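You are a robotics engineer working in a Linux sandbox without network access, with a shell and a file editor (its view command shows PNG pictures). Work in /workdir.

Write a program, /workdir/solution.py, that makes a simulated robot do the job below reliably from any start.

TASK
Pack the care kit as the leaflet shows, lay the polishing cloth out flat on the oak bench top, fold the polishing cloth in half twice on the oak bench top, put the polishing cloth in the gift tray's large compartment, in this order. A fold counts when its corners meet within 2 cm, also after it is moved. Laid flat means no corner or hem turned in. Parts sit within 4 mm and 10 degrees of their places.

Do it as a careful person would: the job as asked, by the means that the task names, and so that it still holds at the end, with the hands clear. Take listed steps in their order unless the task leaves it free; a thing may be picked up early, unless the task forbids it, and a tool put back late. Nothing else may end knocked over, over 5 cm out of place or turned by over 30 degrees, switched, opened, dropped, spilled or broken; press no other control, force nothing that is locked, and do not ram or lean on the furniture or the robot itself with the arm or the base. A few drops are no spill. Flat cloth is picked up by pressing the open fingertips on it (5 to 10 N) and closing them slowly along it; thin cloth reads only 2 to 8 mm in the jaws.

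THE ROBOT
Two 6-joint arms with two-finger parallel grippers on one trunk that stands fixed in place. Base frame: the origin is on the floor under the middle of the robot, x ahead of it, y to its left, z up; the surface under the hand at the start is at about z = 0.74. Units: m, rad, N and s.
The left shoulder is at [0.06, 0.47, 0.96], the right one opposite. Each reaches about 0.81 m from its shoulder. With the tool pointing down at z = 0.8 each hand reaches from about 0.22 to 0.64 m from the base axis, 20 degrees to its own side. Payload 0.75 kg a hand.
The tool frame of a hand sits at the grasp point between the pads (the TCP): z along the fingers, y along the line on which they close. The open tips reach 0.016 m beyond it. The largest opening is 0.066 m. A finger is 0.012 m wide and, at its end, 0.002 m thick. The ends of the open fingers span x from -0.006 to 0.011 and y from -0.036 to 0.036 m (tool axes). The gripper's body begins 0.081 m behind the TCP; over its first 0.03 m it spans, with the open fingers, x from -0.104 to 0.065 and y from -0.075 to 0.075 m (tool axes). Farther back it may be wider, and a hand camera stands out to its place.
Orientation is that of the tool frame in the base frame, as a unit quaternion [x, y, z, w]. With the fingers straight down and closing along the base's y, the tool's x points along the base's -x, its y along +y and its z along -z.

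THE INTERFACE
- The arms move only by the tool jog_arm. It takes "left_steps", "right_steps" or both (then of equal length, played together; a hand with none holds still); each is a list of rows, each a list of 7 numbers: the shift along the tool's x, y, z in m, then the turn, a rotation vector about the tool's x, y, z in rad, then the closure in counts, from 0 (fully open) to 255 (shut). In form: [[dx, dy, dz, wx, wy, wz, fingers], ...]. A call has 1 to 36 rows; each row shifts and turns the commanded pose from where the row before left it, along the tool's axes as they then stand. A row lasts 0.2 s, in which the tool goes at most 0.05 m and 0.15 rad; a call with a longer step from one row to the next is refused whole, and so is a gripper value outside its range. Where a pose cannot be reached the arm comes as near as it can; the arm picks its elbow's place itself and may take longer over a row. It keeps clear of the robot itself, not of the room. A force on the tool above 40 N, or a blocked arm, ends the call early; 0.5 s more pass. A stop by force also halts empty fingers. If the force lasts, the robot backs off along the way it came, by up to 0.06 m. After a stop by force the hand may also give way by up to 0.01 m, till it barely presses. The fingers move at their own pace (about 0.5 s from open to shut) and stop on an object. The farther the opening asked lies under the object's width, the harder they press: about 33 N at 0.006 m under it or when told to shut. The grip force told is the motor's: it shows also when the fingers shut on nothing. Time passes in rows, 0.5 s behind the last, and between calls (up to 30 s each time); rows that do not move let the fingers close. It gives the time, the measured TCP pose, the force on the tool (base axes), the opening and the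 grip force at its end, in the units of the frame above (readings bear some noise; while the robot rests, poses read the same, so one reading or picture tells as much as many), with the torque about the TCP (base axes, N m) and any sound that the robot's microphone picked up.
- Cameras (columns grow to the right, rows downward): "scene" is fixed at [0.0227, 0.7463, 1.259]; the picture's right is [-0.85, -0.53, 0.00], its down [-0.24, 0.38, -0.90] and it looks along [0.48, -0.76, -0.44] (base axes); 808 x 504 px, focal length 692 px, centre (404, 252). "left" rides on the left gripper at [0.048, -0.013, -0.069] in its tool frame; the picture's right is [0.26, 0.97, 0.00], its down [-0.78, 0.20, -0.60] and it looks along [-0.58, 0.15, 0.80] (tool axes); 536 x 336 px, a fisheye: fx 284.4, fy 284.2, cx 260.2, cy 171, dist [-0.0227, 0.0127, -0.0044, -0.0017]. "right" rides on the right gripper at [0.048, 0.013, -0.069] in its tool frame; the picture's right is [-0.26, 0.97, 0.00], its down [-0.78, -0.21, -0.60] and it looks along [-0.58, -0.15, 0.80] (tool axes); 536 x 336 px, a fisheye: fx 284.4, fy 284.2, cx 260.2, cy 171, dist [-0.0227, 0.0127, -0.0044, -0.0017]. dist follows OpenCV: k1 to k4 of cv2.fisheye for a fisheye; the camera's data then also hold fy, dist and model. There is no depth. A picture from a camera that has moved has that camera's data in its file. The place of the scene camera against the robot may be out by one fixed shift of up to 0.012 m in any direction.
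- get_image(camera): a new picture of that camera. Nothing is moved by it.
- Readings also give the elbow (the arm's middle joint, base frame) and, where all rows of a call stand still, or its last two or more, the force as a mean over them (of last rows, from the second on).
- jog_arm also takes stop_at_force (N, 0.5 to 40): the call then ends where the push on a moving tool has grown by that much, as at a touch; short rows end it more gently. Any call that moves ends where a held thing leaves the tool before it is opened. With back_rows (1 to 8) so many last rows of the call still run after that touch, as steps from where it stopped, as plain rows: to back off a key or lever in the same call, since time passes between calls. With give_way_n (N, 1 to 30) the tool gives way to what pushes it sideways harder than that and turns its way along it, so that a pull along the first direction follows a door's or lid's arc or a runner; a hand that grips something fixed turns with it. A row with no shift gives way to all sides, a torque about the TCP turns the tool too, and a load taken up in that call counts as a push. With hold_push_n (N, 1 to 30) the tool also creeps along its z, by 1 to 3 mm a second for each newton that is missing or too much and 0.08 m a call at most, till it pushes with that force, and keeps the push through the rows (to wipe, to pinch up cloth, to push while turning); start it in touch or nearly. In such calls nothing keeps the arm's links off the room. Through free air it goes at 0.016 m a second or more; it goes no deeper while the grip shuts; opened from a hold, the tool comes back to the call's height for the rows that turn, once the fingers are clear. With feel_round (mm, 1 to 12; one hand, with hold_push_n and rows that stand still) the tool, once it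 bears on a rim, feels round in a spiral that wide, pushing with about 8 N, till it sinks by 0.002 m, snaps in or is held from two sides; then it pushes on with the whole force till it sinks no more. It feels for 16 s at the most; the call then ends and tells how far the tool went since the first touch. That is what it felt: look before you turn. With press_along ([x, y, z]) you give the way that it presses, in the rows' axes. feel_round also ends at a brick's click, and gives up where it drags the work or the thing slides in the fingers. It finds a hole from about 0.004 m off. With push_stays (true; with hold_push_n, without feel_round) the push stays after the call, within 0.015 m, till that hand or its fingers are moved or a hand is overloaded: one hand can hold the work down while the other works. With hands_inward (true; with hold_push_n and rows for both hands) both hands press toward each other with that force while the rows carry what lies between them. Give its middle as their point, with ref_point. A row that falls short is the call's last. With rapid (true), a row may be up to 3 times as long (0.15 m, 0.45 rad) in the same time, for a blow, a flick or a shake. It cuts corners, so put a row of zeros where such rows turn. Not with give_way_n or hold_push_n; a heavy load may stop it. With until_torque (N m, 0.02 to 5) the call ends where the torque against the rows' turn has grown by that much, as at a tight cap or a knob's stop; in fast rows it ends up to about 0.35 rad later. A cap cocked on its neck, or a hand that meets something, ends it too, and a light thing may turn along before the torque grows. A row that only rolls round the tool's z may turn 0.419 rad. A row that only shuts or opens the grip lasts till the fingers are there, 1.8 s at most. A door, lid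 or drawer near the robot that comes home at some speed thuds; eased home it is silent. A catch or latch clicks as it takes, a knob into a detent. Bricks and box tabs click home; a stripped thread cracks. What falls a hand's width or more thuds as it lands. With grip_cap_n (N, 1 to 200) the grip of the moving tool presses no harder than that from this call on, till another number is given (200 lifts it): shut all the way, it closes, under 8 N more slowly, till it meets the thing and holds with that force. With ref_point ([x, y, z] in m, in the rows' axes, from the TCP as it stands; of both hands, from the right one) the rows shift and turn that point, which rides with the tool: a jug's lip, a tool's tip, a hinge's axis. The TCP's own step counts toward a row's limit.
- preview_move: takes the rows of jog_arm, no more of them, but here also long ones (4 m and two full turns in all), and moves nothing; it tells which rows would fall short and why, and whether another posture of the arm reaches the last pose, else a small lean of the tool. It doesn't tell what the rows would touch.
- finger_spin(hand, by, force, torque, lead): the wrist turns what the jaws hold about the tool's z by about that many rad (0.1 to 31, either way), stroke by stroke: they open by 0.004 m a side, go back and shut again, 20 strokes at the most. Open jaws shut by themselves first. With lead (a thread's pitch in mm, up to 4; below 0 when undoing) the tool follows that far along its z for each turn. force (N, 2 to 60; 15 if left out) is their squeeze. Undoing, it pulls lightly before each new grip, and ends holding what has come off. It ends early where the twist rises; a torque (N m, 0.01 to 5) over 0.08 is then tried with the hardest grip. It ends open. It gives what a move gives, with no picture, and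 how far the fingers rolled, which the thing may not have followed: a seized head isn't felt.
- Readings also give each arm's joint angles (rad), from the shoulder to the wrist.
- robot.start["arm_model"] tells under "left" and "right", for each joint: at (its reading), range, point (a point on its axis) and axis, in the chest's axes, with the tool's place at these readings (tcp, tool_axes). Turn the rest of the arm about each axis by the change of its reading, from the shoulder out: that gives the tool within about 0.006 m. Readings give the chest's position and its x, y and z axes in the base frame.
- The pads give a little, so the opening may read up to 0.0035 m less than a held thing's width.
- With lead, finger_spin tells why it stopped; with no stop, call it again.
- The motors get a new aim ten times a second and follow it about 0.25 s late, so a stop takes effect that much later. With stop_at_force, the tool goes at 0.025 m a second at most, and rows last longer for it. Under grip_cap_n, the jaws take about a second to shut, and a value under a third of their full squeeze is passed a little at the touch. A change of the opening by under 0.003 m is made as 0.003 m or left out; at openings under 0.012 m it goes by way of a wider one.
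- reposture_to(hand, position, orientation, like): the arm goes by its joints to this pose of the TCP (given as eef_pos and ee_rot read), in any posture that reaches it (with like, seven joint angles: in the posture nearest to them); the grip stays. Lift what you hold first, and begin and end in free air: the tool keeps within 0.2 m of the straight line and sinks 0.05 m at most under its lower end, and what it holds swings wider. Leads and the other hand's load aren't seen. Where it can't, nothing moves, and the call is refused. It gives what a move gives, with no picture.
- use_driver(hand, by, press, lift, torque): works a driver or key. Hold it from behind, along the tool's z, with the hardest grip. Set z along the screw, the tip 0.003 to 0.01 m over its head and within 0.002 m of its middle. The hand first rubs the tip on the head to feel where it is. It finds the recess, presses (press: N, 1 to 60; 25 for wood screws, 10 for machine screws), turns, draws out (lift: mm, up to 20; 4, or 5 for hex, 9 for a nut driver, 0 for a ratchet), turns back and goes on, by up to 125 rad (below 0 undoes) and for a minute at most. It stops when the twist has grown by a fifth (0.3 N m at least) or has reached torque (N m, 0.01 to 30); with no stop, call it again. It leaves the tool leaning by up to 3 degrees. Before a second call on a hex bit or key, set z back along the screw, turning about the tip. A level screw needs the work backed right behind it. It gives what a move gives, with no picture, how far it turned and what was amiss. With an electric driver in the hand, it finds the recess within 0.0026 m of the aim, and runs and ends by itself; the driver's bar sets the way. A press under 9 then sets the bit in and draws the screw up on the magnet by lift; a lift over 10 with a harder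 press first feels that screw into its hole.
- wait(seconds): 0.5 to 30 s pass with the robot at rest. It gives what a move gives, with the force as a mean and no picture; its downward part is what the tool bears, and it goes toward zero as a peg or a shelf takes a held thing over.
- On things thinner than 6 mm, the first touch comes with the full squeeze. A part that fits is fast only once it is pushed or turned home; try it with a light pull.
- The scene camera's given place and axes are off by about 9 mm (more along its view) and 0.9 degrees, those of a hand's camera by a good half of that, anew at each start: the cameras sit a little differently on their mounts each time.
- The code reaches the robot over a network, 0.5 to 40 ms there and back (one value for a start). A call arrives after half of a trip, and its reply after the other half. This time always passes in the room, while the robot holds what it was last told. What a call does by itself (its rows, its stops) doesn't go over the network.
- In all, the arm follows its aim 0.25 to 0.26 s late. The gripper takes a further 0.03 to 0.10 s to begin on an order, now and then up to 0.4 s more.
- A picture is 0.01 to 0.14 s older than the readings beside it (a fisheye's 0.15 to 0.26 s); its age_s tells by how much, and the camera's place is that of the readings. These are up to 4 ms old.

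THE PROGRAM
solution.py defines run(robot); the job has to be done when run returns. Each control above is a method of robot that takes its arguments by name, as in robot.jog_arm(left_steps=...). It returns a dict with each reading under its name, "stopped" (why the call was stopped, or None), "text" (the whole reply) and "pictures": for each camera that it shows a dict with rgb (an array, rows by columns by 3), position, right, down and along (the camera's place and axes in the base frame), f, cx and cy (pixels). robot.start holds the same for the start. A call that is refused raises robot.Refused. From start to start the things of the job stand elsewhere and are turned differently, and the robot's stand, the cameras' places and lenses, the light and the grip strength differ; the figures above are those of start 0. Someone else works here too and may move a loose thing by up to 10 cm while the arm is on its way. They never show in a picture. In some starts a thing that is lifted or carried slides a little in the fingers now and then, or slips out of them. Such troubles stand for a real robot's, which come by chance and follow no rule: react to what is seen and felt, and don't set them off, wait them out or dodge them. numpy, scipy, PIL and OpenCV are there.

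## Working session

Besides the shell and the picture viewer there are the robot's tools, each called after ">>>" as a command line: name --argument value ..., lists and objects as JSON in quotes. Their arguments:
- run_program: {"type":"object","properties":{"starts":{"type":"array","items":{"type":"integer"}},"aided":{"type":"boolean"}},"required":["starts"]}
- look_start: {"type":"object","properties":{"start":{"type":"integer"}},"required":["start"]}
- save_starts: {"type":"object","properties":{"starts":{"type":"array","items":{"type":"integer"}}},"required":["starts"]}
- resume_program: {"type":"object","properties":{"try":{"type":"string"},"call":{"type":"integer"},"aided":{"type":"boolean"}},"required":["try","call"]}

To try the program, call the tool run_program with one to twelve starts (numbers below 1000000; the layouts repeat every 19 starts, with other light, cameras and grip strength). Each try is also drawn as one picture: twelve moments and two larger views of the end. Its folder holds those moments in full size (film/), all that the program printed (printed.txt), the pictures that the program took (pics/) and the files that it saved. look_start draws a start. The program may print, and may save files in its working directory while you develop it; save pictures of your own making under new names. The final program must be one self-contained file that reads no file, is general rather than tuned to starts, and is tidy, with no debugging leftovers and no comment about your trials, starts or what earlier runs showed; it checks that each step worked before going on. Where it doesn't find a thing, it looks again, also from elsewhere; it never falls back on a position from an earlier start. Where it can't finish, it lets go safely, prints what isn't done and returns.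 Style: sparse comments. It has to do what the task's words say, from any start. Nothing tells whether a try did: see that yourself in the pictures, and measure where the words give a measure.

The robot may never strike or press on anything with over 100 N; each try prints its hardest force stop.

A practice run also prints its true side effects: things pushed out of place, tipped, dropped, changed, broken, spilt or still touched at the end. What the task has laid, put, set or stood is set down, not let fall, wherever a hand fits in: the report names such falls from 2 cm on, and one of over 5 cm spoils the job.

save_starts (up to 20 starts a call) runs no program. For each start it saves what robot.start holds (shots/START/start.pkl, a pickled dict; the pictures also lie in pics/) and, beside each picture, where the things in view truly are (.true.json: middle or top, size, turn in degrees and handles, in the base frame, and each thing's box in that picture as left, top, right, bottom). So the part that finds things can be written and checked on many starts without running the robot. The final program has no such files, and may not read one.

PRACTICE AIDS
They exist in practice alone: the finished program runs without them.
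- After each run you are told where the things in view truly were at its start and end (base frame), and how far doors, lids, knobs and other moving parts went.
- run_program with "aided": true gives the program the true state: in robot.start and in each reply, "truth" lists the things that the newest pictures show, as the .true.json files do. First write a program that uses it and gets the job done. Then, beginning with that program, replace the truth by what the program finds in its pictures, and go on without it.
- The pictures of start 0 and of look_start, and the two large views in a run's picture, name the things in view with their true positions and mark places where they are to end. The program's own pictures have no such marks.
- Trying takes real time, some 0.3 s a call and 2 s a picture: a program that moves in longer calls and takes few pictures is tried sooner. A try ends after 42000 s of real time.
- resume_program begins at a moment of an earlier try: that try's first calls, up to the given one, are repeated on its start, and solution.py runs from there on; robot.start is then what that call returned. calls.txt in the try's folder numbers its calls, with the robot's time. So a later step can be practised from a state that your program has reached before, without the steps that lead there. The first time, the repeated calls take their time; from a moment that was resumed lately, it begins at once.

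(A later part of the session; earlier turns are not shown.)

```bash
cd /workdir; cat src/l_*.py src/n_*.py
```

```text
class Hands:
    """The ways in which the hands take hold of cloth."""

    def __init__(self, rig):
        self.rig = rig

    def stances(self, arm, places, yaws, opening, give=0.0, floor=0.0, twist=0.0):
        """Orientations, the best first, with which both fingertips can stand on the bench at the places."""
        options = [(0.5 * k + 1.5 * abs(turn) + abs(lean), yaw + turn, lean) for k, yaw in enumerate(yaws)
                   for turn in np.arange(-give, give + 0.01, 0.2) for lean in np.arange(-0.6, 0.91, 0.1)]
        for _, yaw, lean in sorted(options):
            R = downward(yaw, lean)
            poses = [tip_pose(place, floor + height, R @ rz(-k * twist)) for k, place in enumerate(places)
                     for height in (0.0, 0.03, 0.065)]
            joints = [arm.solve(*pose, 0.008) for pose in poses]
            if all(q is not None and q[4] > 0.12 for q in joints) and all(
                    self.rig.hand_gap(pose, opening, touch=("bench",)) > 0.007 for pose in poses):
                yield R

    def stance(self, *args, **options):
        for found in self.stances(*args, **options):
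            return found
        raise Trouble("the hand has no room at the cloth")

    def side_by_side(self, holds, opening):
        """Brings both hands over their places, as upright as leaves room between them."""
        def options(arm):
            place, yaw = holds[arm]
            return [(R[2, 2], R, [arm.solve(*tip_pose(place, h, R)) for h in (0, 0.065)])
                    for R in self.stances(arm, [place], [yaw], opening)]
        first, second = holds
        for a, b in sorted(itertools.product(options(first), options(second)), key=lambda pair: pair[0][0] + pair[1][0]):
            if all(self.rig.apart(first, p, q) > 0.016 for p, q in itertools.product(a[2], b[2])):
                facing = {first: a[1], second: b[1]}
                self.rig.park(second)
                for arm, R in facing.items():
                    self.hover(arm, holds[arm][0], R, 0.05, alone=False)
                return facing
        raise Trouble("the hands have no room side by side")

    def hover(self, arm, place, R, opening=OPEN, floor=0.0, alone=True):
        self.rig.go(arm, arm.solve(*tip_pose(place, floor + 0.065, R)), opening, alone=alone, still=1)

    def touch(self, arm, place, R, opening, floor=0.0):
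        self.rig.move({arm: [tip_pose(place, floor + h, R) for h in (0.05, 0.016)]}, 0.08, opening=opening, trust=1)
        self.rig.move({arm: [tip_pose(place, floor + 0.003, R)]}, 0.04, trust=0)

    def recheck(self, arm, outline):
        if not outline.refresh(self.rig.look(arm)):
            raise Trouble("the cloth has moved")

    @staticmethod
    def rows(arm, steps):
        rows = [arm.row(q, opening) for pose, opening in steps for q in [arm.solve(*pose)] if q is not None]
        if not rows:
            raise Trouble("a pose is out of reach")
        return rows

    def press(self, arm, steps, force):
        """Runs steps of pose and opening while the fingertips bear on the bench."""
        self.rig.push(arm, self.rows(arm, steps), force)

    def gather(self, arm, drift=0 * UP, force=5):
        """Shuts the fingers along the bench, the one toward `drift` staying put."""
        (p, R), opening = arm.aim(), arm.opening
        widths = [opening] * 2 + list(np.linspace(opening, 0, 2 + round(opening / 0.0055))) + [0, 0]
        self.press(arm, [((p + drift * (opening - width) / 2, R), width) for width in widths], force)
        arm.opening = 0.0

    def pinch(self, arm, drift=0 * UP, force=5):
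        """Gathers cloth between the fingers and tries the hold with a short lift."""
        self.gather(arm, drift, force)
        with contextlib.suppress(Stopped):
            self.lift(arm, rise=0.018, still=2)
            return self.holds(arm)
        return False

    @staticmethod
    def holds(arm):
        return arm.opening == 0 and 0.0009 < arm.width < 0.025

    def let_go(self, *arms, opening=0.04, rise=0.07):
        self.rig.grip(arms, opening, 3)
        self.lift(*arms, rise=rise)

    def lift(self, *arms, rise=0.07, **options):
        poses = {arm: (arm.aim()[0] + rise * UP, arm.aim()[1]) for arm in arms}
        self.rig.move({arm: [(p, arm.leaning(p, R, 0.004))] for arm, (p, R) in poses.items()}, 0.12, **options)

    @staticmethod
    def over(arm, place, height, R):
        return tip_pose(place, height, arm.leaning(at(place, BENCH_Z + TIP + height), R))

    def smooth(self, arm, outline, corner):
        """Brushes out over a corner that stands up or is turned in, and presses it down."""
        way = unit(corner - outline.centre)
        start, end = corner - np.clip(0.035 + 2 * outline.misses(corner), 0.06, 0.11) * way, corner - 0.014 * way
        R = self.stance(arm, [start, end], [bearing(way) + k * math.pi / 2 for k in (0, 2, 1, 3)], 0.012, 0.4)
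        self.hover(arm, start, R, 0.012)
        self.rig.move({arm: [tip_pose(start, 0.018, R)]}, 0.08, trust=1)
        self.rig.move({arm: [tip_pose(start + t * (end - start), h, R) for t, h in ((0.1, 0.007), (1, 0.005))]}, 0.05, trust=0)
        self.press(arm, [(tip_pose(end, 0.002, R), 0.012)] * 4, 2)
        self.lift(arm)

    def drag(self, arm, start, end, twist=0.0):
        """Slides the cloth with the fingertips pressed on it."""
        yaw = bearing(start - arm.chain.shoulder) - twist / 2
        R = self.stance(arm, [start, end], [yaw, yaw + math.pi / 2, yaw - math.pi / 2], 0.012, 0.4, twist=twist)
        self.hover(arm, start, R, 0.012)
        self.touch(arm, start, R, 0.012)
        shares = np.r_[0, np.linspace(0, 1, int(norm(end - start) / 0.012) + 3), 1]
        self.press(arm, [(tip_pose(start + t * (end - start), 0.003, R @ rz(-t * twist)), 0.012) for t in shares], 2)
        self.lift(arm)


class Spreader(Hands):
    """Takes the cloth from its basket and lays it out flat beside the tray."""
    AHEAD, PATIENCE = heading(0), 1200

    def __init__(self, rig, tray, bench, basket, side):
        super().__init__(rig)
        self.tray, self.basket, self.side, self.out = tray, basket, side, heading(side * math.pi / 2)
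        self.main = rig.left if side > 0 else rig.right
        self.helper, self.wall, self.front = rig.other(self.main), side * bench.sides[side], bench.front
        self.origin = (max(bench.front, 0.24) + 0.008) * self.AHEAD + (tray.footprint() @ self.out[:2]).max() * self.out
        self.home = self.last_seen = self.spot(0.141, 0.168)
        self.tail, self.deadline = -self.AHEAD, rig.clock + self.PATIENCE

    def spot(self, ahead, aside):
        """A place, measured from where the tray's side meets the bench's front edge."""
        return self.origin + ahead * self.AHEAD + aside * self.out

    def views(self, place, distance=0.4, ways=((0.0, 0.1),)):
        """Pictures of a place, slanted in those of the given ways that the arm can manage."""
        arm, ray, views = self.main, unit([-0.42, 0.05 * self.side, 0.9]), []
        for toward, slant in ways:
            with contextlib.suppress(Trouble):
                q = viewpoint(self.rig, arm, at(place, BENCH_Z), distance, toward, slant, 0.4 * (toward - self.side), ray)
                self.rig.go(arm, q, OPEN, still=1)
                views.append(self.rig.look(arm))
        return views or sweep(self.rig, 0.32)

    def floor(self, place):
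        """The height of what the cloth lies on at a place."""
        return (Tray.FLOOR - BENCH_Z) * (self.tray.compartment_gap(place) > 0)

    def see(self, distance=0.4):
        self.rig.park(self.helper)
        ways, z = ((1.3, 0.45), (0, -0.1), (-1.3, 0.45)), BENCH_Z + 0.002 + self.floor(self.last_seen)
        views = self.views(self.last_seen, distance, ways)
        outline = Outline(views, z)
        if outline.share < 0.04:
            outline = Outline(sweep(self.rig, 0.32), z)
            if outline.share >= 0.04:
                views = self.views(outline.centre, distance, ways)
                outline = Outline(views, z)
        for _ in range(3):
            if len(outline.hidden) > 10:
                views += self.views(outline.hidden[len(outline.hidden) // 2], distance)
                outline = Outline(views, z)
        if outline.share < 0.04:
            raise Trouble("the cloth is nowhere to be seen")
        self.last_seen = outline.centre
        return outline

    def see_basket(self):
        near, facing = self.basket.place, self.basket.yaw
        basket = Basket.find(self.views(near, 0.4, ((1.0, 0.45), (-0.5, 0.2))), near, facing)
        if basket is None:
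            views = sweep(self.rig, 0.38)
            for ahead, aside in itertools.product((0.2, 0.42), (0.2, 0.42)):
                basket = basket or Basket.find(views, self.spot(ahead, aside), facing)
        if basket is None:
            raise Trouble("the basket is nowhere to be seen")
        self.basket, self.rig.room["basket"] = basket, basket.solids()
        return basket

    def move_basket(self, goal):
        """Slides the basket by its near wall; turns it where there is room."""
        def hold(place, yaw):
            return self.over(arm, place - Basket.RIM.mean() * heading(yaw), 0.035, downward(yaw - self.side * math.pi / 2))
        arm = self.main
        for _ in range(5):
            basket = self.see_basket()
            if norm(basket.place - goal.place) < 0.015 and abs(basket.yaw - goal.yaw) < 0.12:
                return
            p, R = hold(basket.place, basket.yaw)
            self.rig.go(arm, arm.solve(p - 0.06 * R[:, 2], R), 0.03)
            self.rig.move({arm: [(p, R)]}, 0.08)
            self.rig.grip([arm], 0.0, 4)
            if self.holds(arm):
                path = []
                for t in np.linspace(0, 1, 7)[1:]:
                    step = Basket(basket.place + t * (goal.place - basket.place), basket.yaw + t * (goal.yaw - basket.yaw))
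                    excess = (step.footprint() @ self.out[:2]).max() + 0.012 - self.wall
                    path.append(hold(step.place - (t < 1) * max(0.0, excess) * self.out, step.yaw))
                with contextlib.suppress(Stopped):
                    self.rig.move({arm: path}, 0.08)
                yaw = bearing(-arm.pose()[1][:, 0]) + self.side * math.pi / 2
                self.basket = Basket(at(arm.tips(), 0) + Basket.RIM.mean() * heading(yaw), yaw)
                self.rig.room["basket"] = self.basket.solids()
            self.rig.grip([arm], 0.024, 3)
            self.lift(arm, rise=0.06)
        raise Trouble("the basket cannot be moved")

    def draw_out(self):
        """Pinches the cloth at the basket's wall and draws it over that wall, so that two corners trail behind."""
        arm, leave = self.main, -self.out
        self.move_basket(Basket(self.spot(0.19, 0.49), 0.0))
        middle, R = self.basket.place - 0.02 * self.AHEAD, downward(bearing(leave), 0.4)
        # The hand backs off as it comes down, or it would stub the corner that hangs below it.
        path = ((0.06, 0.13, 0.4), (0.135, 0.14, 0.4), (0.24, 0.11, 0.5), (0.405, 0.1, 0.65), (0.405, 0.08, 0.65),
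                (0.385, 0.06, 0.65), (0.36, 0.035, 0.6))
        for depth in (0.06, 0.05, 0.04):
            self.hover(arm, middle + depth * leave, R, 0.04, 0.03)
            self.touch(arm, middle + depth * leave, R, 0.04, 0.007)
            if self.pinch(arm):
                self.last_seen, self.tail = middle + 0.3 * leave, -2 * leave
                self.rig.move({arm: [self.over(arm, middle + far * leave, height, downward(bearing(leave), lean))
                                     for far, height, lean in path]}, 0.1)
                self.let_go(arm, rise=0.09)
                return self.see_basket()
            self.let_go(arm)
        raise Trouble("the cloth cannot be pinched in the basket")

    def turn(self, outline, to, by):
        """Slides and turns the cloth under the open fingertips."""
        arm, yaw = self.main, bearing(outline.centre - self.main.chain.shoulder) - by / 2
        self.hover(arm, outline.centre, downward(yaw))
        self.touch(arm, outline.centre, downward(yaw), OPEN)
        count = int(max(abs(by) / 0.09, norm(to - outline.centre) / 0.012)) + 3
        self.press(arm, [(tip_pose(outline.centre + t * (to - outline.centre), 0.003, downward(yaw + t * by)), OPEN)
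                         for t in np.r_[0, np.linspace(0, 1, count), 1]], 3)
        self.lift(arm)
        self.last_seen, self.tail = to, rz(0.8 * by) @ self.tail

    def take_middle(self, place):
        """Pinches the cloth with both fingers on it, at a place or as near to it as there is room."""
        arm, yaw, floor = self.main, -self.side * math.pi / 2, self.floor(place)
        for step, way in itertools.product((0.0, 0.015, 0.03), np.arange(4) * math.pi / 2):
            for R in self.stances(arm, [place + step * heading(way)], [yaw, 0.0], 0.04, 0.8, floor):
                self.hover(arm, place + step * heading(way), R, 0.04, 0.03)
                self.touch(arm, place + step * heading(way), R, 0.04, floor + 0.002)
                if self.pinch(arm):
                    return
                raise Trouble("the cloth cannot be pinched")
        raise Trouble("the hand has no room at the cloth")

    def make_way(self, poses):
        """Moves the helping hand, with its hold on the cloth, as little as leaves the other one room for some poses."""
        arm, rig, joints = self.helper, self.rig, [self.main.solve(*pose) for pose in poses]

        def clear(q):
            return min(rig.apart(arm, q, other) for other in joints) > 0.02 and norm(arm.pose(q)[0] - poses[0][0]) > 0.11
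        if clear(arm.goal):
            return
        options = itertools.product(np.arange(0, 0.15, 0.02), (0.03, 0.05, 0.07, 0.1), (0.4, 0.7, 1.0))
        for aside, height, lean in sorted(options, key=lambda o: math.hypot(o[0], o[1]) + 0.02 * o[2]):
            R = rot(np.cross(self.out, UP) * lean) @ arm.upright()
            path = [(arm.aim()[0] + 0.025 * UP, arm.aim()[1]), self.over(arm, arm.tips() - aside * self.out, height, R)]
            track = arm.track([(p, arm.leaning(p, R, 0.004)) for p, R in path], pieces=6)
            if track and clear(track[-1]) and all(q[4] > 0.1 and rig.arm_gap(arm, q) > 0.015 for q in track[5:]):
                return rig.follow({arm: track}, 0.1)
        raise Trouble("the hands have no room side by side")

    def take_hem(self, arm, outline, place, inward, yaw, least=0.022, alone=True):
        """Pinches a hem with one finger on the cloth and one beside it; `place()` finds the spot in the outline."""
        def middle():
            return outline.hem(place(), -inward) + (bite - 0.007) / 2 * inward
        for bite in least + np.array([0, 0.002, 0.003, 0.005, 0.009, 0.014]):
            opening, aim = bite + 0.007, middle()
            R = rot(np.cross(inward, UP) * 0.03) @ self.stance(arm, [aim], [yaw], opening, 0.2)
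            if not alone:
                self.make_way([tip_pose(aim, height, R) for height in (0.0, 0.03, 0.065)])
            self.hover(arm, aim, R, 0.05, alone=alone)
            if not outline.refresh(self.rig.look(arm)) and alone:
                raise Trouble("the cloth has moved")
            if norm(middle() - aim) < 0.025:
                self.touch(arm, middle(), R, opening)
                if self.pinch(arm, inward):
                    return
                self.let_go(arm, opening=0.02, rise=0.03)
        raise Trouble("the cloth's hem cannot be pinched")

    def trail(self):
        """Lets the cloth hang from one hand and draws it out along the bench, away from the robot."""
        arm, start, end = self.main, self.spot(0.04, 0.12), self.spot(0.34, 0.22)
        here, R = arm.tips(), downward(bearing(end - start) - self.side * math.pi / 2)
        self.rig.move({arm: [self.over(arm, here, 0.2, arm.aim()[1]), self.over(arm, here, 0.42, arm.upright())]}, 0.18)
        self.rig.follow({arm: [arm.solve(*self.over(arm, start, 0.4, R))]}, 0.15, still=3)
        self.rig.move({arm: [self.over(arm, start + (end - start) * share, height, R)
                             for share, height in ((0, 0.28), (0.75, 0.06), (1, 0.035), (1, 0.012))]}, 0.15)
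        self.let_go(arm)
        self.last_seen, self.tail = end + 0.14 * unit(start - end), unit(start - end)

    def lay(self, width):
        """Lets the cloth hang between both hands and draws it onto the bench toward the robot."""
        a, b = (at(arm.tips(), 0) for arm in (self.helper, self.main))
        reach = max(x for x in np.arange(0, 0.33, 0.005) if norm(self.spot(x, 0.07) - at(self.helper.chain.shoulder, 0)) < 0.745)
        far, near = self.spot(reach, 0.07 + width / 2), self.spot(max(-0.025, reach - 0.3), 0.09 + width / 2)
        turn, up, down = wrap(bearing(self.out) - bearing(b - a)), {}, {}
        for arm, sign in ((self.helper, -1), (self.main, 1)):
            def pose(place, height, share=1.0, lean=0.0):
                spin = np.clip(turn, arm.goal[5] - 2.4, arm.goal[5] + 2.4)
                R = rot(np.cross(UP, sign * unit(b - a)) * 0.2) @ arm.upright()
                return self.over(arm, place, height, ry(lean) @ rz(share * spin) @ blend(arm.aim()[1], R, min(1.0, 2 * share)))
            up[arm] = []
            for t in np.linspace(0, 1, 6):
                half = sign * (t * width + (1 - t) * max(norm(b - a), 0.16)) / 2 * heading(bearing(b - a) + t * turn)
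                middle = a + unit(b - a) * max(norm(b - a), 0.16) / 2
                up[arm].append(pose((1 - t) * middle + t * (far - 0.1 * self.AHEAD) + half, min(0.32, 0.1 + 0.7 * t), t))
            up[arm].append(pose(far + half, 0.3))
            down[arm] = [pose(far + (near - far) * share + half, height, 1, 0.2 * lean) for share, height, lean in
                         ((0, 0.255, 0), (0.36, 0.15, 0), (0.72, 0.05, 0.7), (1, 0.03, 1), (1, 0.01, 1))]
        self.rig.move(up, 0.15, still=3)
        self.rig.move(down, 0.15)
        self.let_go(*down, opening=0.03)
        self.last_seen, self.tail = near + 0.12 * self.AHEAD, -self.AHEAD
        outline = self.see()
        self.tow(outline, outline.centre + (self.spot(0.36, 0) - outline.extreme(self.AHEAD)) @ self.AHEAD * self.AHEAD, -outline.yaw())

    def tow(self, outline, to, by=0.0):
        """Slides the cloth's middle to a place, pulling where the cloth swings round by about the angle wanted."""
        way, length = unit(to - outline.centre), norm(to - outline.centre)
        arms = outline.inside(0.035) - outline.centre
        arms = arms[arms @ way > 0.45 * (arms @ way).max()]
        radii, before = np.linalg.norm(arms, axis=1), np.arctan2(np.cross(way, arms)[:, 2], arms @ way)
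        turns = 2 * np.arctan(np.tan(before / 2) * np.exp(-length * radii / (radii ** 2 + 0.013 * outline.share))) - before
        best = np.argmin(np.abs(turns - by) - 1.5 * arms @ way)
        self.drag(self.main, outline.centre + arms[best], to + rz(turns[best]) @ arms[best], turns[best])
        self.last_seen, self.tail = to, rz(turns[best]) @ self.tail

    def clear_place(self, outline, to, by=0.0):
        """The nearest place for the cloth's middle that keeps it on the bench and off the tray when turned."""
        points = to + np.vstack([(outline.points - outline.centre) @ rz(t * by).T for t in (0.5, 0.75, 1)]) - self.origin
        return to + max(0.0, 0.002 - (points @ self.AHEAD).min()) * self.AHEAD + max(0.0, 0.02 - (points @ self.out).min()) * self.out

    def unroll(self, outline):
        """Draws the cloth away from where it falls short, which rolls out what is tucked under it."""
        ahead, aside = outline.shortfall()[1] @ np.column_stack([self.AHEAD, self.out])
        legs = [self.spot(0.185 - 0.04 * np.sign(ahead), 0.41), self.home + 0.008 * self.AHEAD]
        if aside > 0:
            legs = [self.spot(0.185 + 0.03 * np.sign(ahead), 0.41), self.spot(0.195 - 0.03 * np.sign(ahead), 0.19)]
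        self.tow(outline, legs[0], -outline.yaw())
        outline = self.see()
        self.tow(outline, self.clear_place(outline, legs[1], -outline.yaw()), -outline.yaw())

    def grips(self, outline):
        """The two corners, the helping hand's first, that most likely end one hem; None if there are no such."""
        def chance(pair):
            return pair[0].chance(self.tail) * pair[1].chance(self.tail) * (1 + outline.is_hem(*pair))
        pair = max((p for p in itertools.combinations(outline.corners, 2)
                    if 0.06 < norm(p[0].place - p[1].place) < 0.295 and chance(p) > 0.3), key=chance, default=None)
        return pair[::-1] if pair and np.cross(pair[0].spoke, pair[1].spoke)[2] * self.side > 0 else pair

    def bring(self, outline, corner, by):
        """Turns the cloth by about an angle, and slides a corner of it toward where the helping hand reaches."""
        def goal(turn):
            return self.clear_place(outline, near - rz(turn) @ corner.spoke, turn)
        near, there = self.spot(0.05, 0.06), self.spot(0.19, 0.4 if (outline.centre - self.origin) @ self.out < 0.3 else 0.19)
        if outline.share > 0.62 and abs(by) > 0.35:
            self.tow(outline, self.clear_place(outline, there, np.clip(by, -0.7, 0.7)), by)
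        else:
            turn = min(by + np.linspace(-0.35, 0.35, 15), key=lambda t: norm(goal(t) + rz(t) @ corner.spoke - near) + 0.03 * abs(t - by))
            self.turn(outline, goal(turn), 1.1 * turn)

    def open_out(self, outline):
        """Hangs the cloth from the best hold that its outline offers, and lays it down again."""
        for k in range(8):
            pair = self.grips(outline)
            if pair is None:
                break
            first, second = pair
            self.tail = 2 * unit(first.spoke + second.spoke)
            ahead, aside = (first.place - self.origin) @ np.column_stack([self.AHEAD, self.out])
            by = wrap(bearing(self.out + 0.25 * self.AHEAD) - bearing(second.place - first.place))
            if 0.005 < ahead < 0.11 + 0.01 * k and 0.015 < aside < 0.085 + 0.01 * k and abs(by) < 0.45:
                return self.lay(self.take_pair(outline, first, second))
            self.bring(outline, first, by)
            outline = self.see()
        place, inward = outline.straight_edge(sorted(outline.corners, key=lambda c: -c.chance(self.tail))[:2])
        self.take_hem(self.main, outline, lambda: place, inward, wrap(2 * bearing(inward) + math.pi) / 2, least=0.031)
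        return self.trail()

    def take_pair(self, outline, first, second):
        """Takes a hem at both its corners; gives how far apart the hands may go."""
        width = np.clip(norm(second.place - first.place) + 0.015, 0.23, 0.268) if outline.is_hem(first, second) else 0.268
        for arm, corner, other in ((self.helper, first, second), (self.main, second, first)):
            toward, inset = unit(other.place - corner.place), 0.022 if corner.angle > 1.25 else 0.028
            along = unit(max(corner.legs, key=lambda leg: leg @ toward) + 0.4 * toward)
            inward = np.cross(along, UP) * np.sign(np.cross(along, UP) @ sum(corner.legs))
            place = functools.partial(outline.beside, corner, inset * along)
            self.take_hem(arm, outline, place, inward, bearing(along), alone=arm is self.helper)
            width -= inset
        return width

    def spread(self, in_reach, shake_out):
        """Works the cloth until it lies flat, squarely in front of both hands."""
        parked, unrolled, smoothed, failures = Basket(self.spot(0.47, 0.45), 0.0), 0.0, 0, 2 * shake_out
        while self.rig.clock < self.deadline:
            outline = self.see()
            try:
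                if outline.covers(self.basket.place) or outline.overlap(self.basket) > 0.5:
                    self.draw_out()
                elif failures % 3 == 2 or max(outline.overlap(self.basket), outline.overlap(self.tray)) > 0.02:
                    self.take_middle((outline.extreme(heading(failures)) + outline.centre) / 2)
                    self.trail()
                elif norm(self.basket.place - parked.place) > 0.05:
                    self.move_basket(parked)
                elif (outline.extreme(-self.AHEAD) - self.origin) @ self.AHEAD < -0.009:
                    self.tow(outline, self.clear_place(outline, self.home) + 0.015 * self.AHEAD)
                elif outline.share > 0.88 and outline.curled() and smoothed < 2 - outline.flat():
                    smoothed += 1
                    for corner in outline.curled():
                        self.smooth(self.main, outline, corner)
                elif outline.flat():
                    if norm(self.home - outline.centre) < 0.02 and in_reach(outline):
                        return outline
                    if abs(outline.yaw()) > 0.1 + 2.5 * norm(self.home - outline.centre):
                        self.unroll(outline)
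                    else:
                        self.tow(outline, self.home + 0.006 * unit(self.home - outline.centre), -outline.yaw() - 0.03 * self.side)
                elif outline.share > max(0.65, unrolled + 0.02):
                    unrolled, smoothed = outline.share, min(smoothed, 1)
                    self.unroll(outline)
                else:
                    unrolled, smoothed = 0.0, 0
                    self.open_out(outline)
                failures = 0
            except Trouble:
                failures += 1
                self.recover()
        raise Trouble("the cloth does not lie flat")

    def recover(self):
        """Sets down whatever of the cloth the hands hold and raises them."""
        for arm in (self.helper, self.main):
            with contextlib.suppress(Trouble):
                holders = [a for a in self.rig.arms if self.holds(a)]
                if holders == [arm] and arm.tips()[2] > BENCH_Z + 0.025:
                    self.rig.park(self.rig.other(arm))
                    self.trail() if arm is self.main else self.rig.move(
                        {arm: [self.over(arm, self.spot(0.13, 0.09), height, arm.upright())
                               for height in (max(0.06, arm.tips()[2] - BENCH_Z - 0.05), 0.012)]}, 0.12)
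            with contextlib.suppress(Trouble):
                if arm.opening == 0 or arm.tips()[2] < BENCH_Z + 0.05:
                    self.let_go(arm, opening=0.03)


class Job:
    """The steps of the task."""

    def __init__(self, rig):
        self.rig, self.folder = rig, None
        self.tray, views = survey(rig)
        self.bench = Bench(views, self.tray)
        rig.room.update(self.bench.solids)
        self.basket = self.find_basket(views)
        rig.room["basket"] = self.basket.solids()
        self.side = 1 if self.basket.place[1] > self.tray.place[1] else -1
        self.packer = Packer(rig, self.tray, self.bench, rig.right if self.side > 0 else rig.left)
        self.packer.review(views)

    def find_basket(self, views):
        for ahead in (0.38, 0.32, 0.35):
            cloth = Outline(views[-12:], BENCH_Z + 0.02)
            basket = Basket.find(views, cloth.centre) if cloth.share >= 0.04 else None
            if basket:
                return basket
            views = sweep(self.rig, ahead)
        raise Trouble("the basket with the cloth was not found")

    def fold(self):
        self.folder = Folder(self.rig, self.tray, self.bench, self.basket, self.side)
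        self.folder.finish()

    def tidy(self):
        self.folder.move_basket(self.basket)

    def clear_hands(self):
            self.packer.free_hand()
            if self.folder:
                self.folder.recover()
        for arm in self.rig.arms:
            with contextlib.suppress(Trouble):
                self.rig.park(arm)


def run(robot):
    try:
        job = Job(Rig(robot))
    except Exception as error:
        print("Nothing is done:", error)
        return
    for name, step in (("packing the care kit", job.packer.pack), ("folding the cloth and putting it in the tray", job.fold),
                       ("putting the basket back", job.tidy), ("the last check of the care kit", job.packer.pack)):
        try:
            step()
        except Exception as error:
            print(f"Not done: {name} ({error})")
        job.clear_hands()
```

```bash
cd /workdir; cat src/k_*.py; cat dev/x_r.py dev/sum.sh dev/ed.py; cat dev/x_job.py; cat tmp/v
```

```text
def cloth_tip(view, place, way):
    """The cloth's outermost point near a place in a close picture, or that place if the picture shows none."""
    plan = Plan(place[:2] - 0.035, place[:2] + 0.035, 0.001)
    colours, seen = plan.lay(view, BENCH_Z + 0.002)
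    points = plan.xy[morph(seen & is_cloth(colours), cv2.MORPH_OPEN, 1)]
    tip = at(points[np.argmax(points @ way[:2])], 0) if len(points) else place
    return tip if norm(tip - place) < 0.02 and view.sees(at(tip + 0.004 * way, BENCH_Z)) else place


class Corner:
    """A point of the cloth's outline that may be one of its own corners."""

    def __init__(self, outline, index):
        def along(a, b):
            return outline.points[(index + np.arange(a, b, np.sign(b))) % len(outline.points)]

        def blur(a, b):
            return sample(outline.blur, outline.PLAN.cells(along(a, b))).mean()
        self.index, self.place, self.spoke = index, outline.points[index], outline.points[index] - outline.centre
        self.legs = [unit(along(12 * s, 22 * s).mean(0) - along(2 * s, 9 * s).mean(0)) for s in (1, -1)]
        self.angle, self.blur = angle(*self.legs), blur(-5, 5) + 0.23 * max(blur(3, 25), blur(-3, -25))

    def chance(self, tail):
        """Own corners tend to be square, to lie flat, to stand far out and to trail behind."""
        odds = math.exp(1.25 * unit(self.spoke) @ tail + 16 * norm(self.spoke) - 2.5 * abs(self.angle - 1.5) - 300 * self.blur - 0.3)
        return odds / (1 + odds)


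class Outline:
    """The cloth as seen from above. Where the views disagree on its edge (`blur`), it is off the bench."""
    SIDE = 0.28
    PLAN = Plan((0.1, -0.8), (1.0, 0.8), 0.002)

    def __init__(self, views, z=BENCH_Z + 0.002):
        self.z = z
        cloth, ground, seen = np.any([self.classify(view) for view in views], 0)
        self.blur = cv2.distanceTransform(morph(cloth, cv2.MORPH_CLOSE, 2).astype(np.uint8), cv2.DIST_L2, 3) * self.PLAN.cell
        self.trace(cloth & ~ground)
        self.hidden = self.PLAN.xy[morph(self.mask, cv2.MORPH_DILATE, 2) & ~seen]

    def classify(self, view):
        colours, seen = self.PLAN.lay(view, self.z)
        seen &= np.linalg.norm(self.PLAN.xy - view.c[:2], axis=-1) < 1.6 * (view.c[2] - self.z)
        return seen & is_cloth(colours), seen & (is_wood(colours) | is_tray(colours)), seen

    def trace(self, mask):
        mask = largest(morph(morph(mask, cv2.MORPH_CLOSE, 2), cv2.MORPH_OPEN, 1))
        self.mask = ndimage.binary_fill_holes(mask)
        self.share, self.corners = self.mask.sum() * (self.PLAN.cell / self.SIDE) ** 2, []
        if self.share < 0.04:
            return
        self.centre = at(self.PLAN.xy[self.mask].mean(0), 0)
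        ring = cv2.findContours(self.mask.astype(np.uint8), cv2.RETR_EXTERNAL, cv2.CHAIN_APPROX_NONE)[0][0][:, 0]
        ring = ndimage.gaussian_filter1d(self.PLAN.places(ring), 0.8, axis=0, mode="wrap")
        run = np.r_[0, np.cumsum(np.linalg.norm(np.diff(ring, axis=0), axis=1))]
        marks = np.arange(0, run[-1], self.PLAN.cell)
        self.points = np.column_stack([np.interp(marks, run, ring[:, 0]), np.interp(marks, run, ring[:, 1]), 0 * marks])
        before, after = unit(self.points - np.roll(self.points, 12, 0)), unit(np.roll(self.points, -12, 0) - self.points)
        bend = np.arctan2(np.cross(before, after)[:, 2], (before * after).sum(1))
        bend *= np.sign(bend.sum())
        peaks = (bend > 0.65) & (bend == ndimage.maximum_filter1d(bend, 25, mode="wrap"))
        self.corners = [Corner(self, i) for i in np.flatnonzero(peaks)]

    def refresh(self, view):
        """Takes a close picture's word for what it shows; tells whether the cloth is still where it was."""
        cloth, ground, _ = self.classify(view)
        changed = (cloth & ~self.mask) | (ground & self.mask)
        self.trace(cloth | (self.mask & ~ground))
        return self.share >= 0.04 and not morph(changed, cv2.MORPH_OPEN, 9).any()

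    def extreme(self, direction):
        return self.points[np.argmax(self.points @ direction)]

    def inside(self, margin):
        """Places on the cloth that keep a margin from its edge, or as much of one as there is."""
        depth = cv2.distanceTransform(self.mask.astype(np.uint8), cv2.DIST_L2, 5) * self.PLAN.cell
        places = self.PLAN.xy[depth >= min(margin, 0.7 * depth.max())]
        return np.column_stack([places, np.zeros(len(places))])

    def covers(self, place):
        return sample(self.mask.astype(np.float32), self.PLAN.cells(place)) > 0.5

    def overlap(self, thing):
        return self.mask[self.PLAN.fill(thing.footprint())].mean()

    def hem(self, place, outward):
        """Where the cloth ends on the line through a place."""
        line = at(place, 0) + np.arange(-0.08, 0.08, 0.001)[:, None] * outward
        inside = self.covers(line)
        if not inside.any():
            raise Trouble("the cloth's hem is not where it was")
        return line[inside][-1]

    def corner(self, a, b):
        """Where the edges that face two directions meet."""
        tip = self.extreme(a + b)
        return self.hem(tip - 0.025 * b, a) @ a * a + self.hem(tip - 0.025 * a, b) @ b * b

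    def beside(self, corner, offset):
        """The place at an offset from a corner, which is followed if it has slid since it was seen."""
        def unlike(other):
            return norm(other.place - corner.place) + 0.04 * sum(map(angle, other.legs, corner.legs))
        limit = 0.06 if self.covers(corner.place + 0.01 * unit(sum(corner.legs))) else 0.13
        corner.place = min((c for c in self.corners if unlike(c) < limit), key=unlike, default=corner).place
        return corner.place + offset

    def is_hem(self, a, b):
        """Whether one whole hem runs straight between two corners."""
        across, (i, j) = np.cross(UP, unit(b.place - a.place)), sorted((a.index, b.index))
        off = np.abs((self.points - a.place) @ across)
        bulge = min(off[i:j].max(), np.r_[off[j:], off[:i]].max())
        return bulge < 0.025 and 0.19 < norm(b.place - a.place) < 0.295 and min(a.angle, b.angle) > 0.75

    def straight_edge(self, corners):
        """A place well along the longest straight edge that leaves one of the corners, and the way inward there."""
        def run(index, sense):
            line = self.points[(index + sense * np.arange(3, 76)) % len(self.points)]
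            count = max(n for n in range(1, len(line)) if np.abs(np.cross(line[:n] - line[0], unit(line[n] - line[0]))).max() < 0.004)
            return line[:count + 1]
        line = max((run(k, sense) for k in [c.index for c in corners] or [0] for sense in (1, -1)), key=len)
        inward = np.cross(UP, unit(line[-1] - line[0]))
        return line[-len(line) // 8], inward * np.sign(inward @ (self.centre - line[-1]))

    def yaw(self):
        return wrap(4 * math.radians(cv2.minAreaRect((self.points[:, :2] * 1000).astype(np.float32))[2])) / 4

    def square(self):
        """The corners that the cloth would have if it lay quite flat."""
        middle, _, degrees = cv2.minAreaRect((self.points[:, :2] * 1000).astype(np.float32))
        return np.array([at(corner, 0) for corner in rectangle(np.array(middle) / 1000, math.radians(degrees), self.SIDE / 2)])

    def misses(self, places):
        outside = cv2.distanceTransform((~self.mask).astype(np.uint8), cv2.DIST_L2, 5) * self.PLAN.cell
        return sample(outside, self.PLAN.cells(places))

    def shortfall(self):
        """How far the cloth falls short of a full square at worst, and toward which side."""
        rim = np.linspace(self.square(), np.roll(self.square(), 1, 0), 12, endpoint=False).reshape(-1, 3)
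        misses = self.misses(rim)
        return misses.max(), unit(rim[np.argmax(misses)] - self.centre)

    def curled(self):
        """Those corners of the full square at which the cloth falls short or stands up."""
        def blur(corner):
            return sample(self.blur, self.PLAN.cells(self.points[np.argsort(np.linalg.norm(self.points - corner, axis=1))[:20]])).max()
        return [corner for corner in self.square() if self.misses(corner) > 0.0145 or blur(corner) > 0.005]

    def flat(self):
        square = sum(c.angle < 1.95 for c in self.corners) == len(self.corners) == 4
        return square and self.share > 0.915 and self.shortfall()[0] < 0.02

    def folded(self, times, slack=0.0):
        """Whether the cloth has the size and the square shape that one or two even folds give it."""
        sides = np.sort(cv2.minAreaRect((self.points[:, :2] * 1000).astype(np.float32))[1]) / 1000
        usual, filled = (0.145, 0.283) if times == 1 else (0.143, 0.152), self.share * self.SIDE ** 2 / sides.prod()
        return np.abs(sides - usual).max() < 0.016 + slack and filled > 0.86 - 10 * slack

    def slide(self, views, outward, depth, farthest):
        """Finds how the cloth's end toward `outward` has slid inward; gives the map from old places to new."""
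        end = self.points @ outward > self.extreme(outward) @ outward - depth
        normal = np.cross(UP, unit(np.roll(self.points, -3, 0) - np.roll(self.points, 3, 0)))[end][::2]
        points = self.points[end][::2]
        normal *= np.sign(((points - self.centre) * normal).sum())
        cloth, ground, _ = np.any([self.classify(view) for view in views], 0)
        field, middle = cv2.GaussianBlur(np.where(ground, -1, cloth).astype(np.float32), (0, 0), 2), points.mean(0)

        def fit(turn, shifts):
            inner, outer = (sample(field, self.PLAN.cells((points + s * normal - middle) @ rz(turn).T + middle + shifts[:, None]))
                            for s in (-0.003, 0.005))
            scores = (np.minimum(inner, -outer).clip(0) + inner.clip(None, 0)).sum(1)
            return scores.max(), turn, shifts[np.argmax(scores)]
        turn, shift = 0.0, -farthest / 2 * outward
        for along, aside, sway, step in ((farthest / 2, 0.06, 0.4, 0.004), (0.005, 0.005, 0.035, 0.001)):
            shifts = np.array([shift + a * outward + b * np.cross(UP, outward)
                               for a in np.arange(-along, along, step) for b in np.arange(-aside, aside, step)])
            score, turn, shift = max(fit(turn + t, shifts) for t in np.arange(-sway, sway, 7 * step))
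        if score < 6:
            raise Trouble("the cloth's far hem is out of sight")
        return lambda p: rz(turn) @ (p - middle) + middle + shift

LIMIT=520
@guarded
def run(robot):
    setup(robot).finish()
for d in /workdir/runs/$1; do echo -n "${d##*start}: "; grep -E " (draw_out|trail|lay|turn|tow|spread|recover|smooth)@| (F1|F2|IN|TROUBLE|EXC|near|CHECK) " $d/log.txt | grep -v "near .* [23]$" | sed 's/, /,/g' | awk '/RAISED/{sub(/@.*/,"",$3); printf "!%s ",$3; next} /spread@/{printf "FLAT%s(%s,t%s) ",substr($NF,2),$1,$2; next} /@/{sub(/@.*/,"",$3); printf "%s%s ",($3=="turn"?"u":$3=="tow"?"w":$3),substr($NF,3); next} {$2=""; printf "{%s} ",substr($0,1,75)}'; echo; done
"""ed.sub(file,old,new); ed.fn(file,name,new_source) replaces a def (method or function)"""
import re,glob
def path(f): return glob.glob('/workdir/src/%s_*.py'%f)[0] if len(f)==1 else f
def sub(f,a,b):
    p=path(f); s=open(p).read(); assert s.count(a)==1,(s.count(a),a); open(p,'w').write(s.replace(a,b))
def fn(f,name,new):
    p=path(f); L=open(p).read().split('\n')
    I=[i for i,l in enumerate(L) if re.match(r'\s*(def|class) %s\b'%name,l)]; assert len(I)==1,(name,I); i=I[0]
    ind=len(L[i])-len(L[i].lstrip()); j=i+1
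    while j<len(L) and (not L[j].strip() or len(L[j])-len(L[j].lstrip())>ind): j+=1
    while not L[j-1].strip(): j-=1
    while L[i-1].strip().startswith('@'): i-=1
    new=new.strip('\n').split('\n') if new.strip() else []
    if not new:
        while not L[i-1].strip(): i-=1
    open(p,'w').write('\n'.join(L[:i]+new+L[j:]))

LIMIT=1e9
def pst():
    n=G.ctx.get('name'); t=truth(n)
    return '' if not t else 'T%s t%d'%(mm(np.array(t['centre'])+G.off-[0,0,.74]),t['tilt'])
Part.brief=lambda p:'%s t%.1f'%(mm(p.centre-[0,0,.74]),math.degrees(angle(p.R[:,2],UP)))
_adv=Packer.advance
def adv(s,n): G.ctx['name']=n; return _adv(s,n)
Packer.advance=adv
_w=Packer.watch
def watch(s):
    h0=s.held; t0=s.tray.place.copy(); r=_w(s); p=s.held.carried_by(s.arm.pose()); foot=p.centre-p.R[:,2]*p.shape.half[2]*np.sign(p.R[2,2]); se=s.nearest_seat(p)
    log('  miss',((foot-s.tray.pocket(p.name))*1000).round(1),'rot',np.degrees(rotvec(p.R@se.R.T)).round(1),'dheld',((s.held.centre-h0.centre)*1000).round(1),'%.1f'%math.degrees(angle(s.held.R[:,2],h0.R[:,2])),'dtray',((s.tray.place-t0)*1000).round(1)); return r
Packer.watch=watch
_pl=Packer.plan
def plan(s,p):
    g,k=_pl(s,p); log('  plan kind',k,'lean %.0f'%math.degrees(angle(g[0][1][:,2],-UP)),'slant %.0f'%math.degrees(angle(g[2].R[:,2],-UP)),'held',mm(g[2].centre)); return g,k
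Packer.plan=plan
_cf=Packer.confirm
def confirm(s,names,views):
    r=_cf(s,names,views); log('  kit' if set(names)<=s.done else 'KIT',*['%s %s %.2f'%(n[:3],mm(s.parts[n].centre-s.nearest_seat(s.parts[n]).centre),s.parts[n].support(views,s.screens(n))[0]) for n in names]); return r
Packer.confirm=confirm
trace(Packer,'advance locate take enters insert set_down release pack',saving=('advance',),state=pst)
_init=Job.__init__
def init(s,rig):
    _init(s,rig); G.ctx=dict(f=s,job=s,quiet=('board','basket','walls'))
    if truth('gift tray'): G.off=at(s.tray.place[:2]-truth('gift tray')['centre'][:2],0)
Job.__init__=init
_fin=Folder.finish
def fin(s): G.ctx['f']=s; return _fin(s)
Folder.finish=fin
#JOB
@guarded
def run(robot):
    kit.run(begin(robot)); log('END')
[dict(g=(.026,.78,.008,.008)),dict(g=(.04,.78,.008,.02))]
```

```bash
cd /workdir; grep -n "compartment_gap" -A8 src/e_*.py | head -30; cat dev/mk.py; cat dev/tracer.py; cat dev/u2.py
```

```text
46:    def compartment_gap(self, points):
47-        """How far within the large compartment's walls the outermost of some points lies."""
48-        x, y, _ = np.atleast_2d(self.local(points)).T
49-        return min((x + self.HALF[0]).min(), (self.FOAM_X - x).min(), (self.HALF[1] - np.abs(y)).min())
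50-
51-    def solids(self):
52-        foam = Solid(self.world([(self.FOAM_X + self.HALF[0]) / 2, 0, BENCH_Z]), rz(self.yaw),
53-                     ((self.HALF[0] - self.FOAM_X) / 2, self.HALF[1], self.TOP - BENCH_Z))
54-        floor = Solid(at(self.place, BENCH_Z), rz(self.yaw), (*self.HALF, 0.005))
"""mk.py file : solution.py = head of x_cloth.py + file"""
import sys
open('/workdir/solution.py','w').write(open('/workdir/dev/x_cloth.py').read().split('#MAIN')[0]+open(sys.argv[1]).read())
"""dev harness: traces kit methods into log.txt, saves states for resuming"""
import sys,os,re,time,pickle,functools,traceback,io; sys.path[:0]=['/workdir/dev']
import kit
from kit import *
from rec import Rec
np.set_printoptions(precision=4,suppress=True,linewidth=200)
class G: rec=None; depth=0; T={}; off=np.zeros(3); f=None; ctx={}; base=0
def mm(v): return np.round(np.asarray(v)*1000).astype(int).tolist()
def log(*a): print('%4d %4d'%(G.rec.n,G.rec.clock),' '*G.depth,*a,file=G.f,flush=True)
def truth(n):
    for t in G.rec.truth or []: G.T[t['name']]=t
    return G.T.get(n)
def cloth():
    c=truth('polishing cloth')
    return '' if not c else '%s %.2f'%(str(mm(np.array(c['own_corners'])+G.off-[0,0,.74])).replace(' ',''),c['lies_open'])
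def start_no(): return int(re.search(r'start(\d+)',os.getcwd()).group(1))
class P(pickle.Pickler):
    def persistent_id(s,o):
        if isinstance(o,Rec): return 'rec'
        if isinstance(o,View): return 'view'
kit.Lens.__getstate__=lambda s:{k:v for k,v in s.__dict__.items() if k!='grid'}
def _set(s,d): s.__dict__.update(d); s.grid=s.rays(np.dstack(np.meshgrid(np.arange(s.shape[1]),np.arange(s.shape[0]))))
kit.Lens.__setstate__=_set
class U(pickle.Unpickler):
    def persistent_load(s,k): return G.rec if k=='rec' else None
def save():
    with open('state%d.pkl'%G.rec.n,'wb') as f: P(f).dump((G.ctx,G.off,G.T))
def restore(d,n):
    G.ctx,G.off,G.T=U(open('/workdir/runs/%s/state%d.pkl'%(d,n),'rb')).load(); G.rec.n=n; return G.ctx
def begin(robot):
    G.rec=Rec(robot); G.f=open('log.txt','w'); return G.rec
def brief(r):
    if isinstance(r,Outline): return 'share %.2f'%r.share+(' c%s short %d '%(mm(r.centre[:2]),r.shortfall()[0]*1000) if r.share>.04 else '')
    if isinstance(r,Basket): return '%s %.0f'%(mm(r.place[:2]),math.degrees(r.yaw))
    if isinstance(r,np.ndarray): return str(mm(r)) if r.size<4 else ''
    if isinstance(r,Arm): return r.side
    if isinstance(r,(bool,np.bool_,str)): return str(r)
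    if isinstance(r,float): return '%.3f'%r
    if hasattr(r,'brief'): return r.brief()
    return ''
def trace(cls,names,saving=(),state=cloth):
    for n in names.split():
        def w(fn,n=n):
            @functools.wraps(fn)
            def g(s,*a,**k):
                if n in saving: save()
                n0=G.rec.n; G.depth+=1; tag=G.rec.tag; G.rec.tag=n
                try: r=fn(s,*a,**k)
                except Exception as e:
                    G.depth-=1; G.rec.tag=tag; log('%s@%d'%(n,n0),'RAISED',repr(e)[:110]); raise
                G.depth-=1; G.rec.tag=tag; log('%s@%d'%(n,n0),brief(a[0]) if a and isinstance(a[0],(Arm,str)) else '',brief(r),'w%.1f/%.1f'%tuple(x.width*1000 for x in s.rig.arms),state()); return r
            return g
        setattr(cls,n,w(getattr(cls,n)))
_follow=Rig.follow
def follow(s,tracks,*a,**k):
    for arm,t in tracks.items():
        t=[arm.goal]+list(t)
        if len(t)==2: t=list(np.linspace(t[0],t[1],6))
        t=t[::max(1,len(t)//12)]+t[-1:]
        pts=np.vstack([p+np.vstack([finger_points(round(arm.width,3)),HAND_BODY])@R.T for p,R in map(arm.pose,t)])
        for n,so in s.room.items():
            if n not in('bench','unseen') and so and n not in G.ctx.get('quiet',()):
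                g=min(x.gaps(pts).min() for x in so)
                if g<.003: log('  near',arm.side,n,round(g*1000))
    T={a:[a.goal]+list(tracks.get(a,[a.goal]*len(next(iter(tracks.values()))))) for a in s.arms}
    g=min(s.apart(s.left,a,b) for a,b in list(zip(T[s.left],T[s.right]))[::3])
    if g<0: log('  arms apart',round(g*1000))
    try: return _follow(s,tracks,*a,**k)
    except Stopped as e: log('  stopped',str(e)[:100]); raise
Rig.follow=follow
def guarded(fn):
    def run(robot):
        try: fn(robot)
        except Exception as ex:
            log('EXC',repr(ex),[(f.name,f.lineno) for f in traceback.extract_tb(ex.__traceback__) if f.name!='g'][1:])
    return run
def cached(rig):
    """calibration and bench of starts 0-18 from the stored survey"""
    E,pl,T=pickle.load(open('/workdir/tmp/cal%d.pkl'%start_no(),'rb')); bench,basket=pickle.load(open('/workdir/tmp/bench%d.pkl'%start_no(),'rb'))
    for a in rig.arms: a.errors=E[a.side]
    tray=Tray(pl); G.off=at(pl[:2]-T['gift tray']['centre'][:2],0); G.T=T
    rig.room.update(bench.solids,tray=tray.solids(),basket=basket.solids())
    return tray,bench,basket
def resume(robot,d,n,call=None):
    begin(robot); c=restore(d,n); rig=c['f'].rig
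    if call:
        G.rec.n=call
        for a in rig.arms: a.read(robot.start); a.rest(); a.opening=0 if a.width<.02 else a.width
    return c
def pic(*cs):
    for c in cs or ['scene']: G.rec.get_image(camera=c)
    log('pic',*[mm(a.tips()-[0,0,.74]) for a in G.ctx['f'].rig.arms],cloth())
def stepwise(rig,*cs):
    mv=rig.move
    def move(paths,*a,**k):
        for i in range(len(next(iter(paths.values())))):
            mv({x:p[i:i+1] for x,p in paths.items()},*a,**k); pic(*cs)
    rig.move=move
"""per-corner offsets (L2,L3,L4 - L1) in F2's frame through turn, take_fold, stow, pat (changes)"""
import re,glob,sys,numpy as np
def C(l): return np.array(eval(re.search(r'\[\[\S*\]\]',l).group(0)),float)
f=lambda v:str(np.round(v).astype(int).tolist()).replace(' ','').replace('],[',' ').strip('[]').ljust(20)
X=[]
for run in sys.argv[1:]:
  for d in sorted(glob.glob('/workdir/runs/%s_*'%run)):
    L=open(d+'/log.txt').read().split('\n'); g=lambda p:[l for l in L if p in l and 'RAISED' not in l and '[[' in l]
    if not g('stow@') or not g('take_end@'): continue
    i=L.index(g('take_end@')[-1]); s=C([l for l in L[:i] if 'take_fold@' in l][-1]); o=np.argsort(s[:,0]); r=[]
    L4,L3=sorted(o[:2],key=lambda i:s[i,2]); L1=[i for i in o[2:] if (i-L4)%2][0]; L2=[i for i in o[2:] if i!=L1][0]
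    for l,M in ((g('second_fold@')[-1],0),(g('turn@')[-1],1),(g('take_fold@')[-1],1),(g('stow@')[-1],1),(g('see@')[-1],1)):
        c=C(l); e=(c-c[L1])[[L2,L3,L4],:2]; r.append(np.c_[-e[:,0]*0-e[:,1],e[:,0]] if M else e)
    X.append(r); print(d.split('/')[-1].replace('start','').ljust(7),f(r[0]),*map(f,np.diff(r,axis=0)),f(r[-1]),g('take_fold@')[-1].split()[4][-3:])
X=np.array(X); D=np.diff(X,axis=1)
for n,o in(('mean',np.mean),('sd',np.std)): print(n.ljust(7),f(o(X[:,0],0)),*map(f,o(D,0)),f(o(X[:,-1],0)))
```

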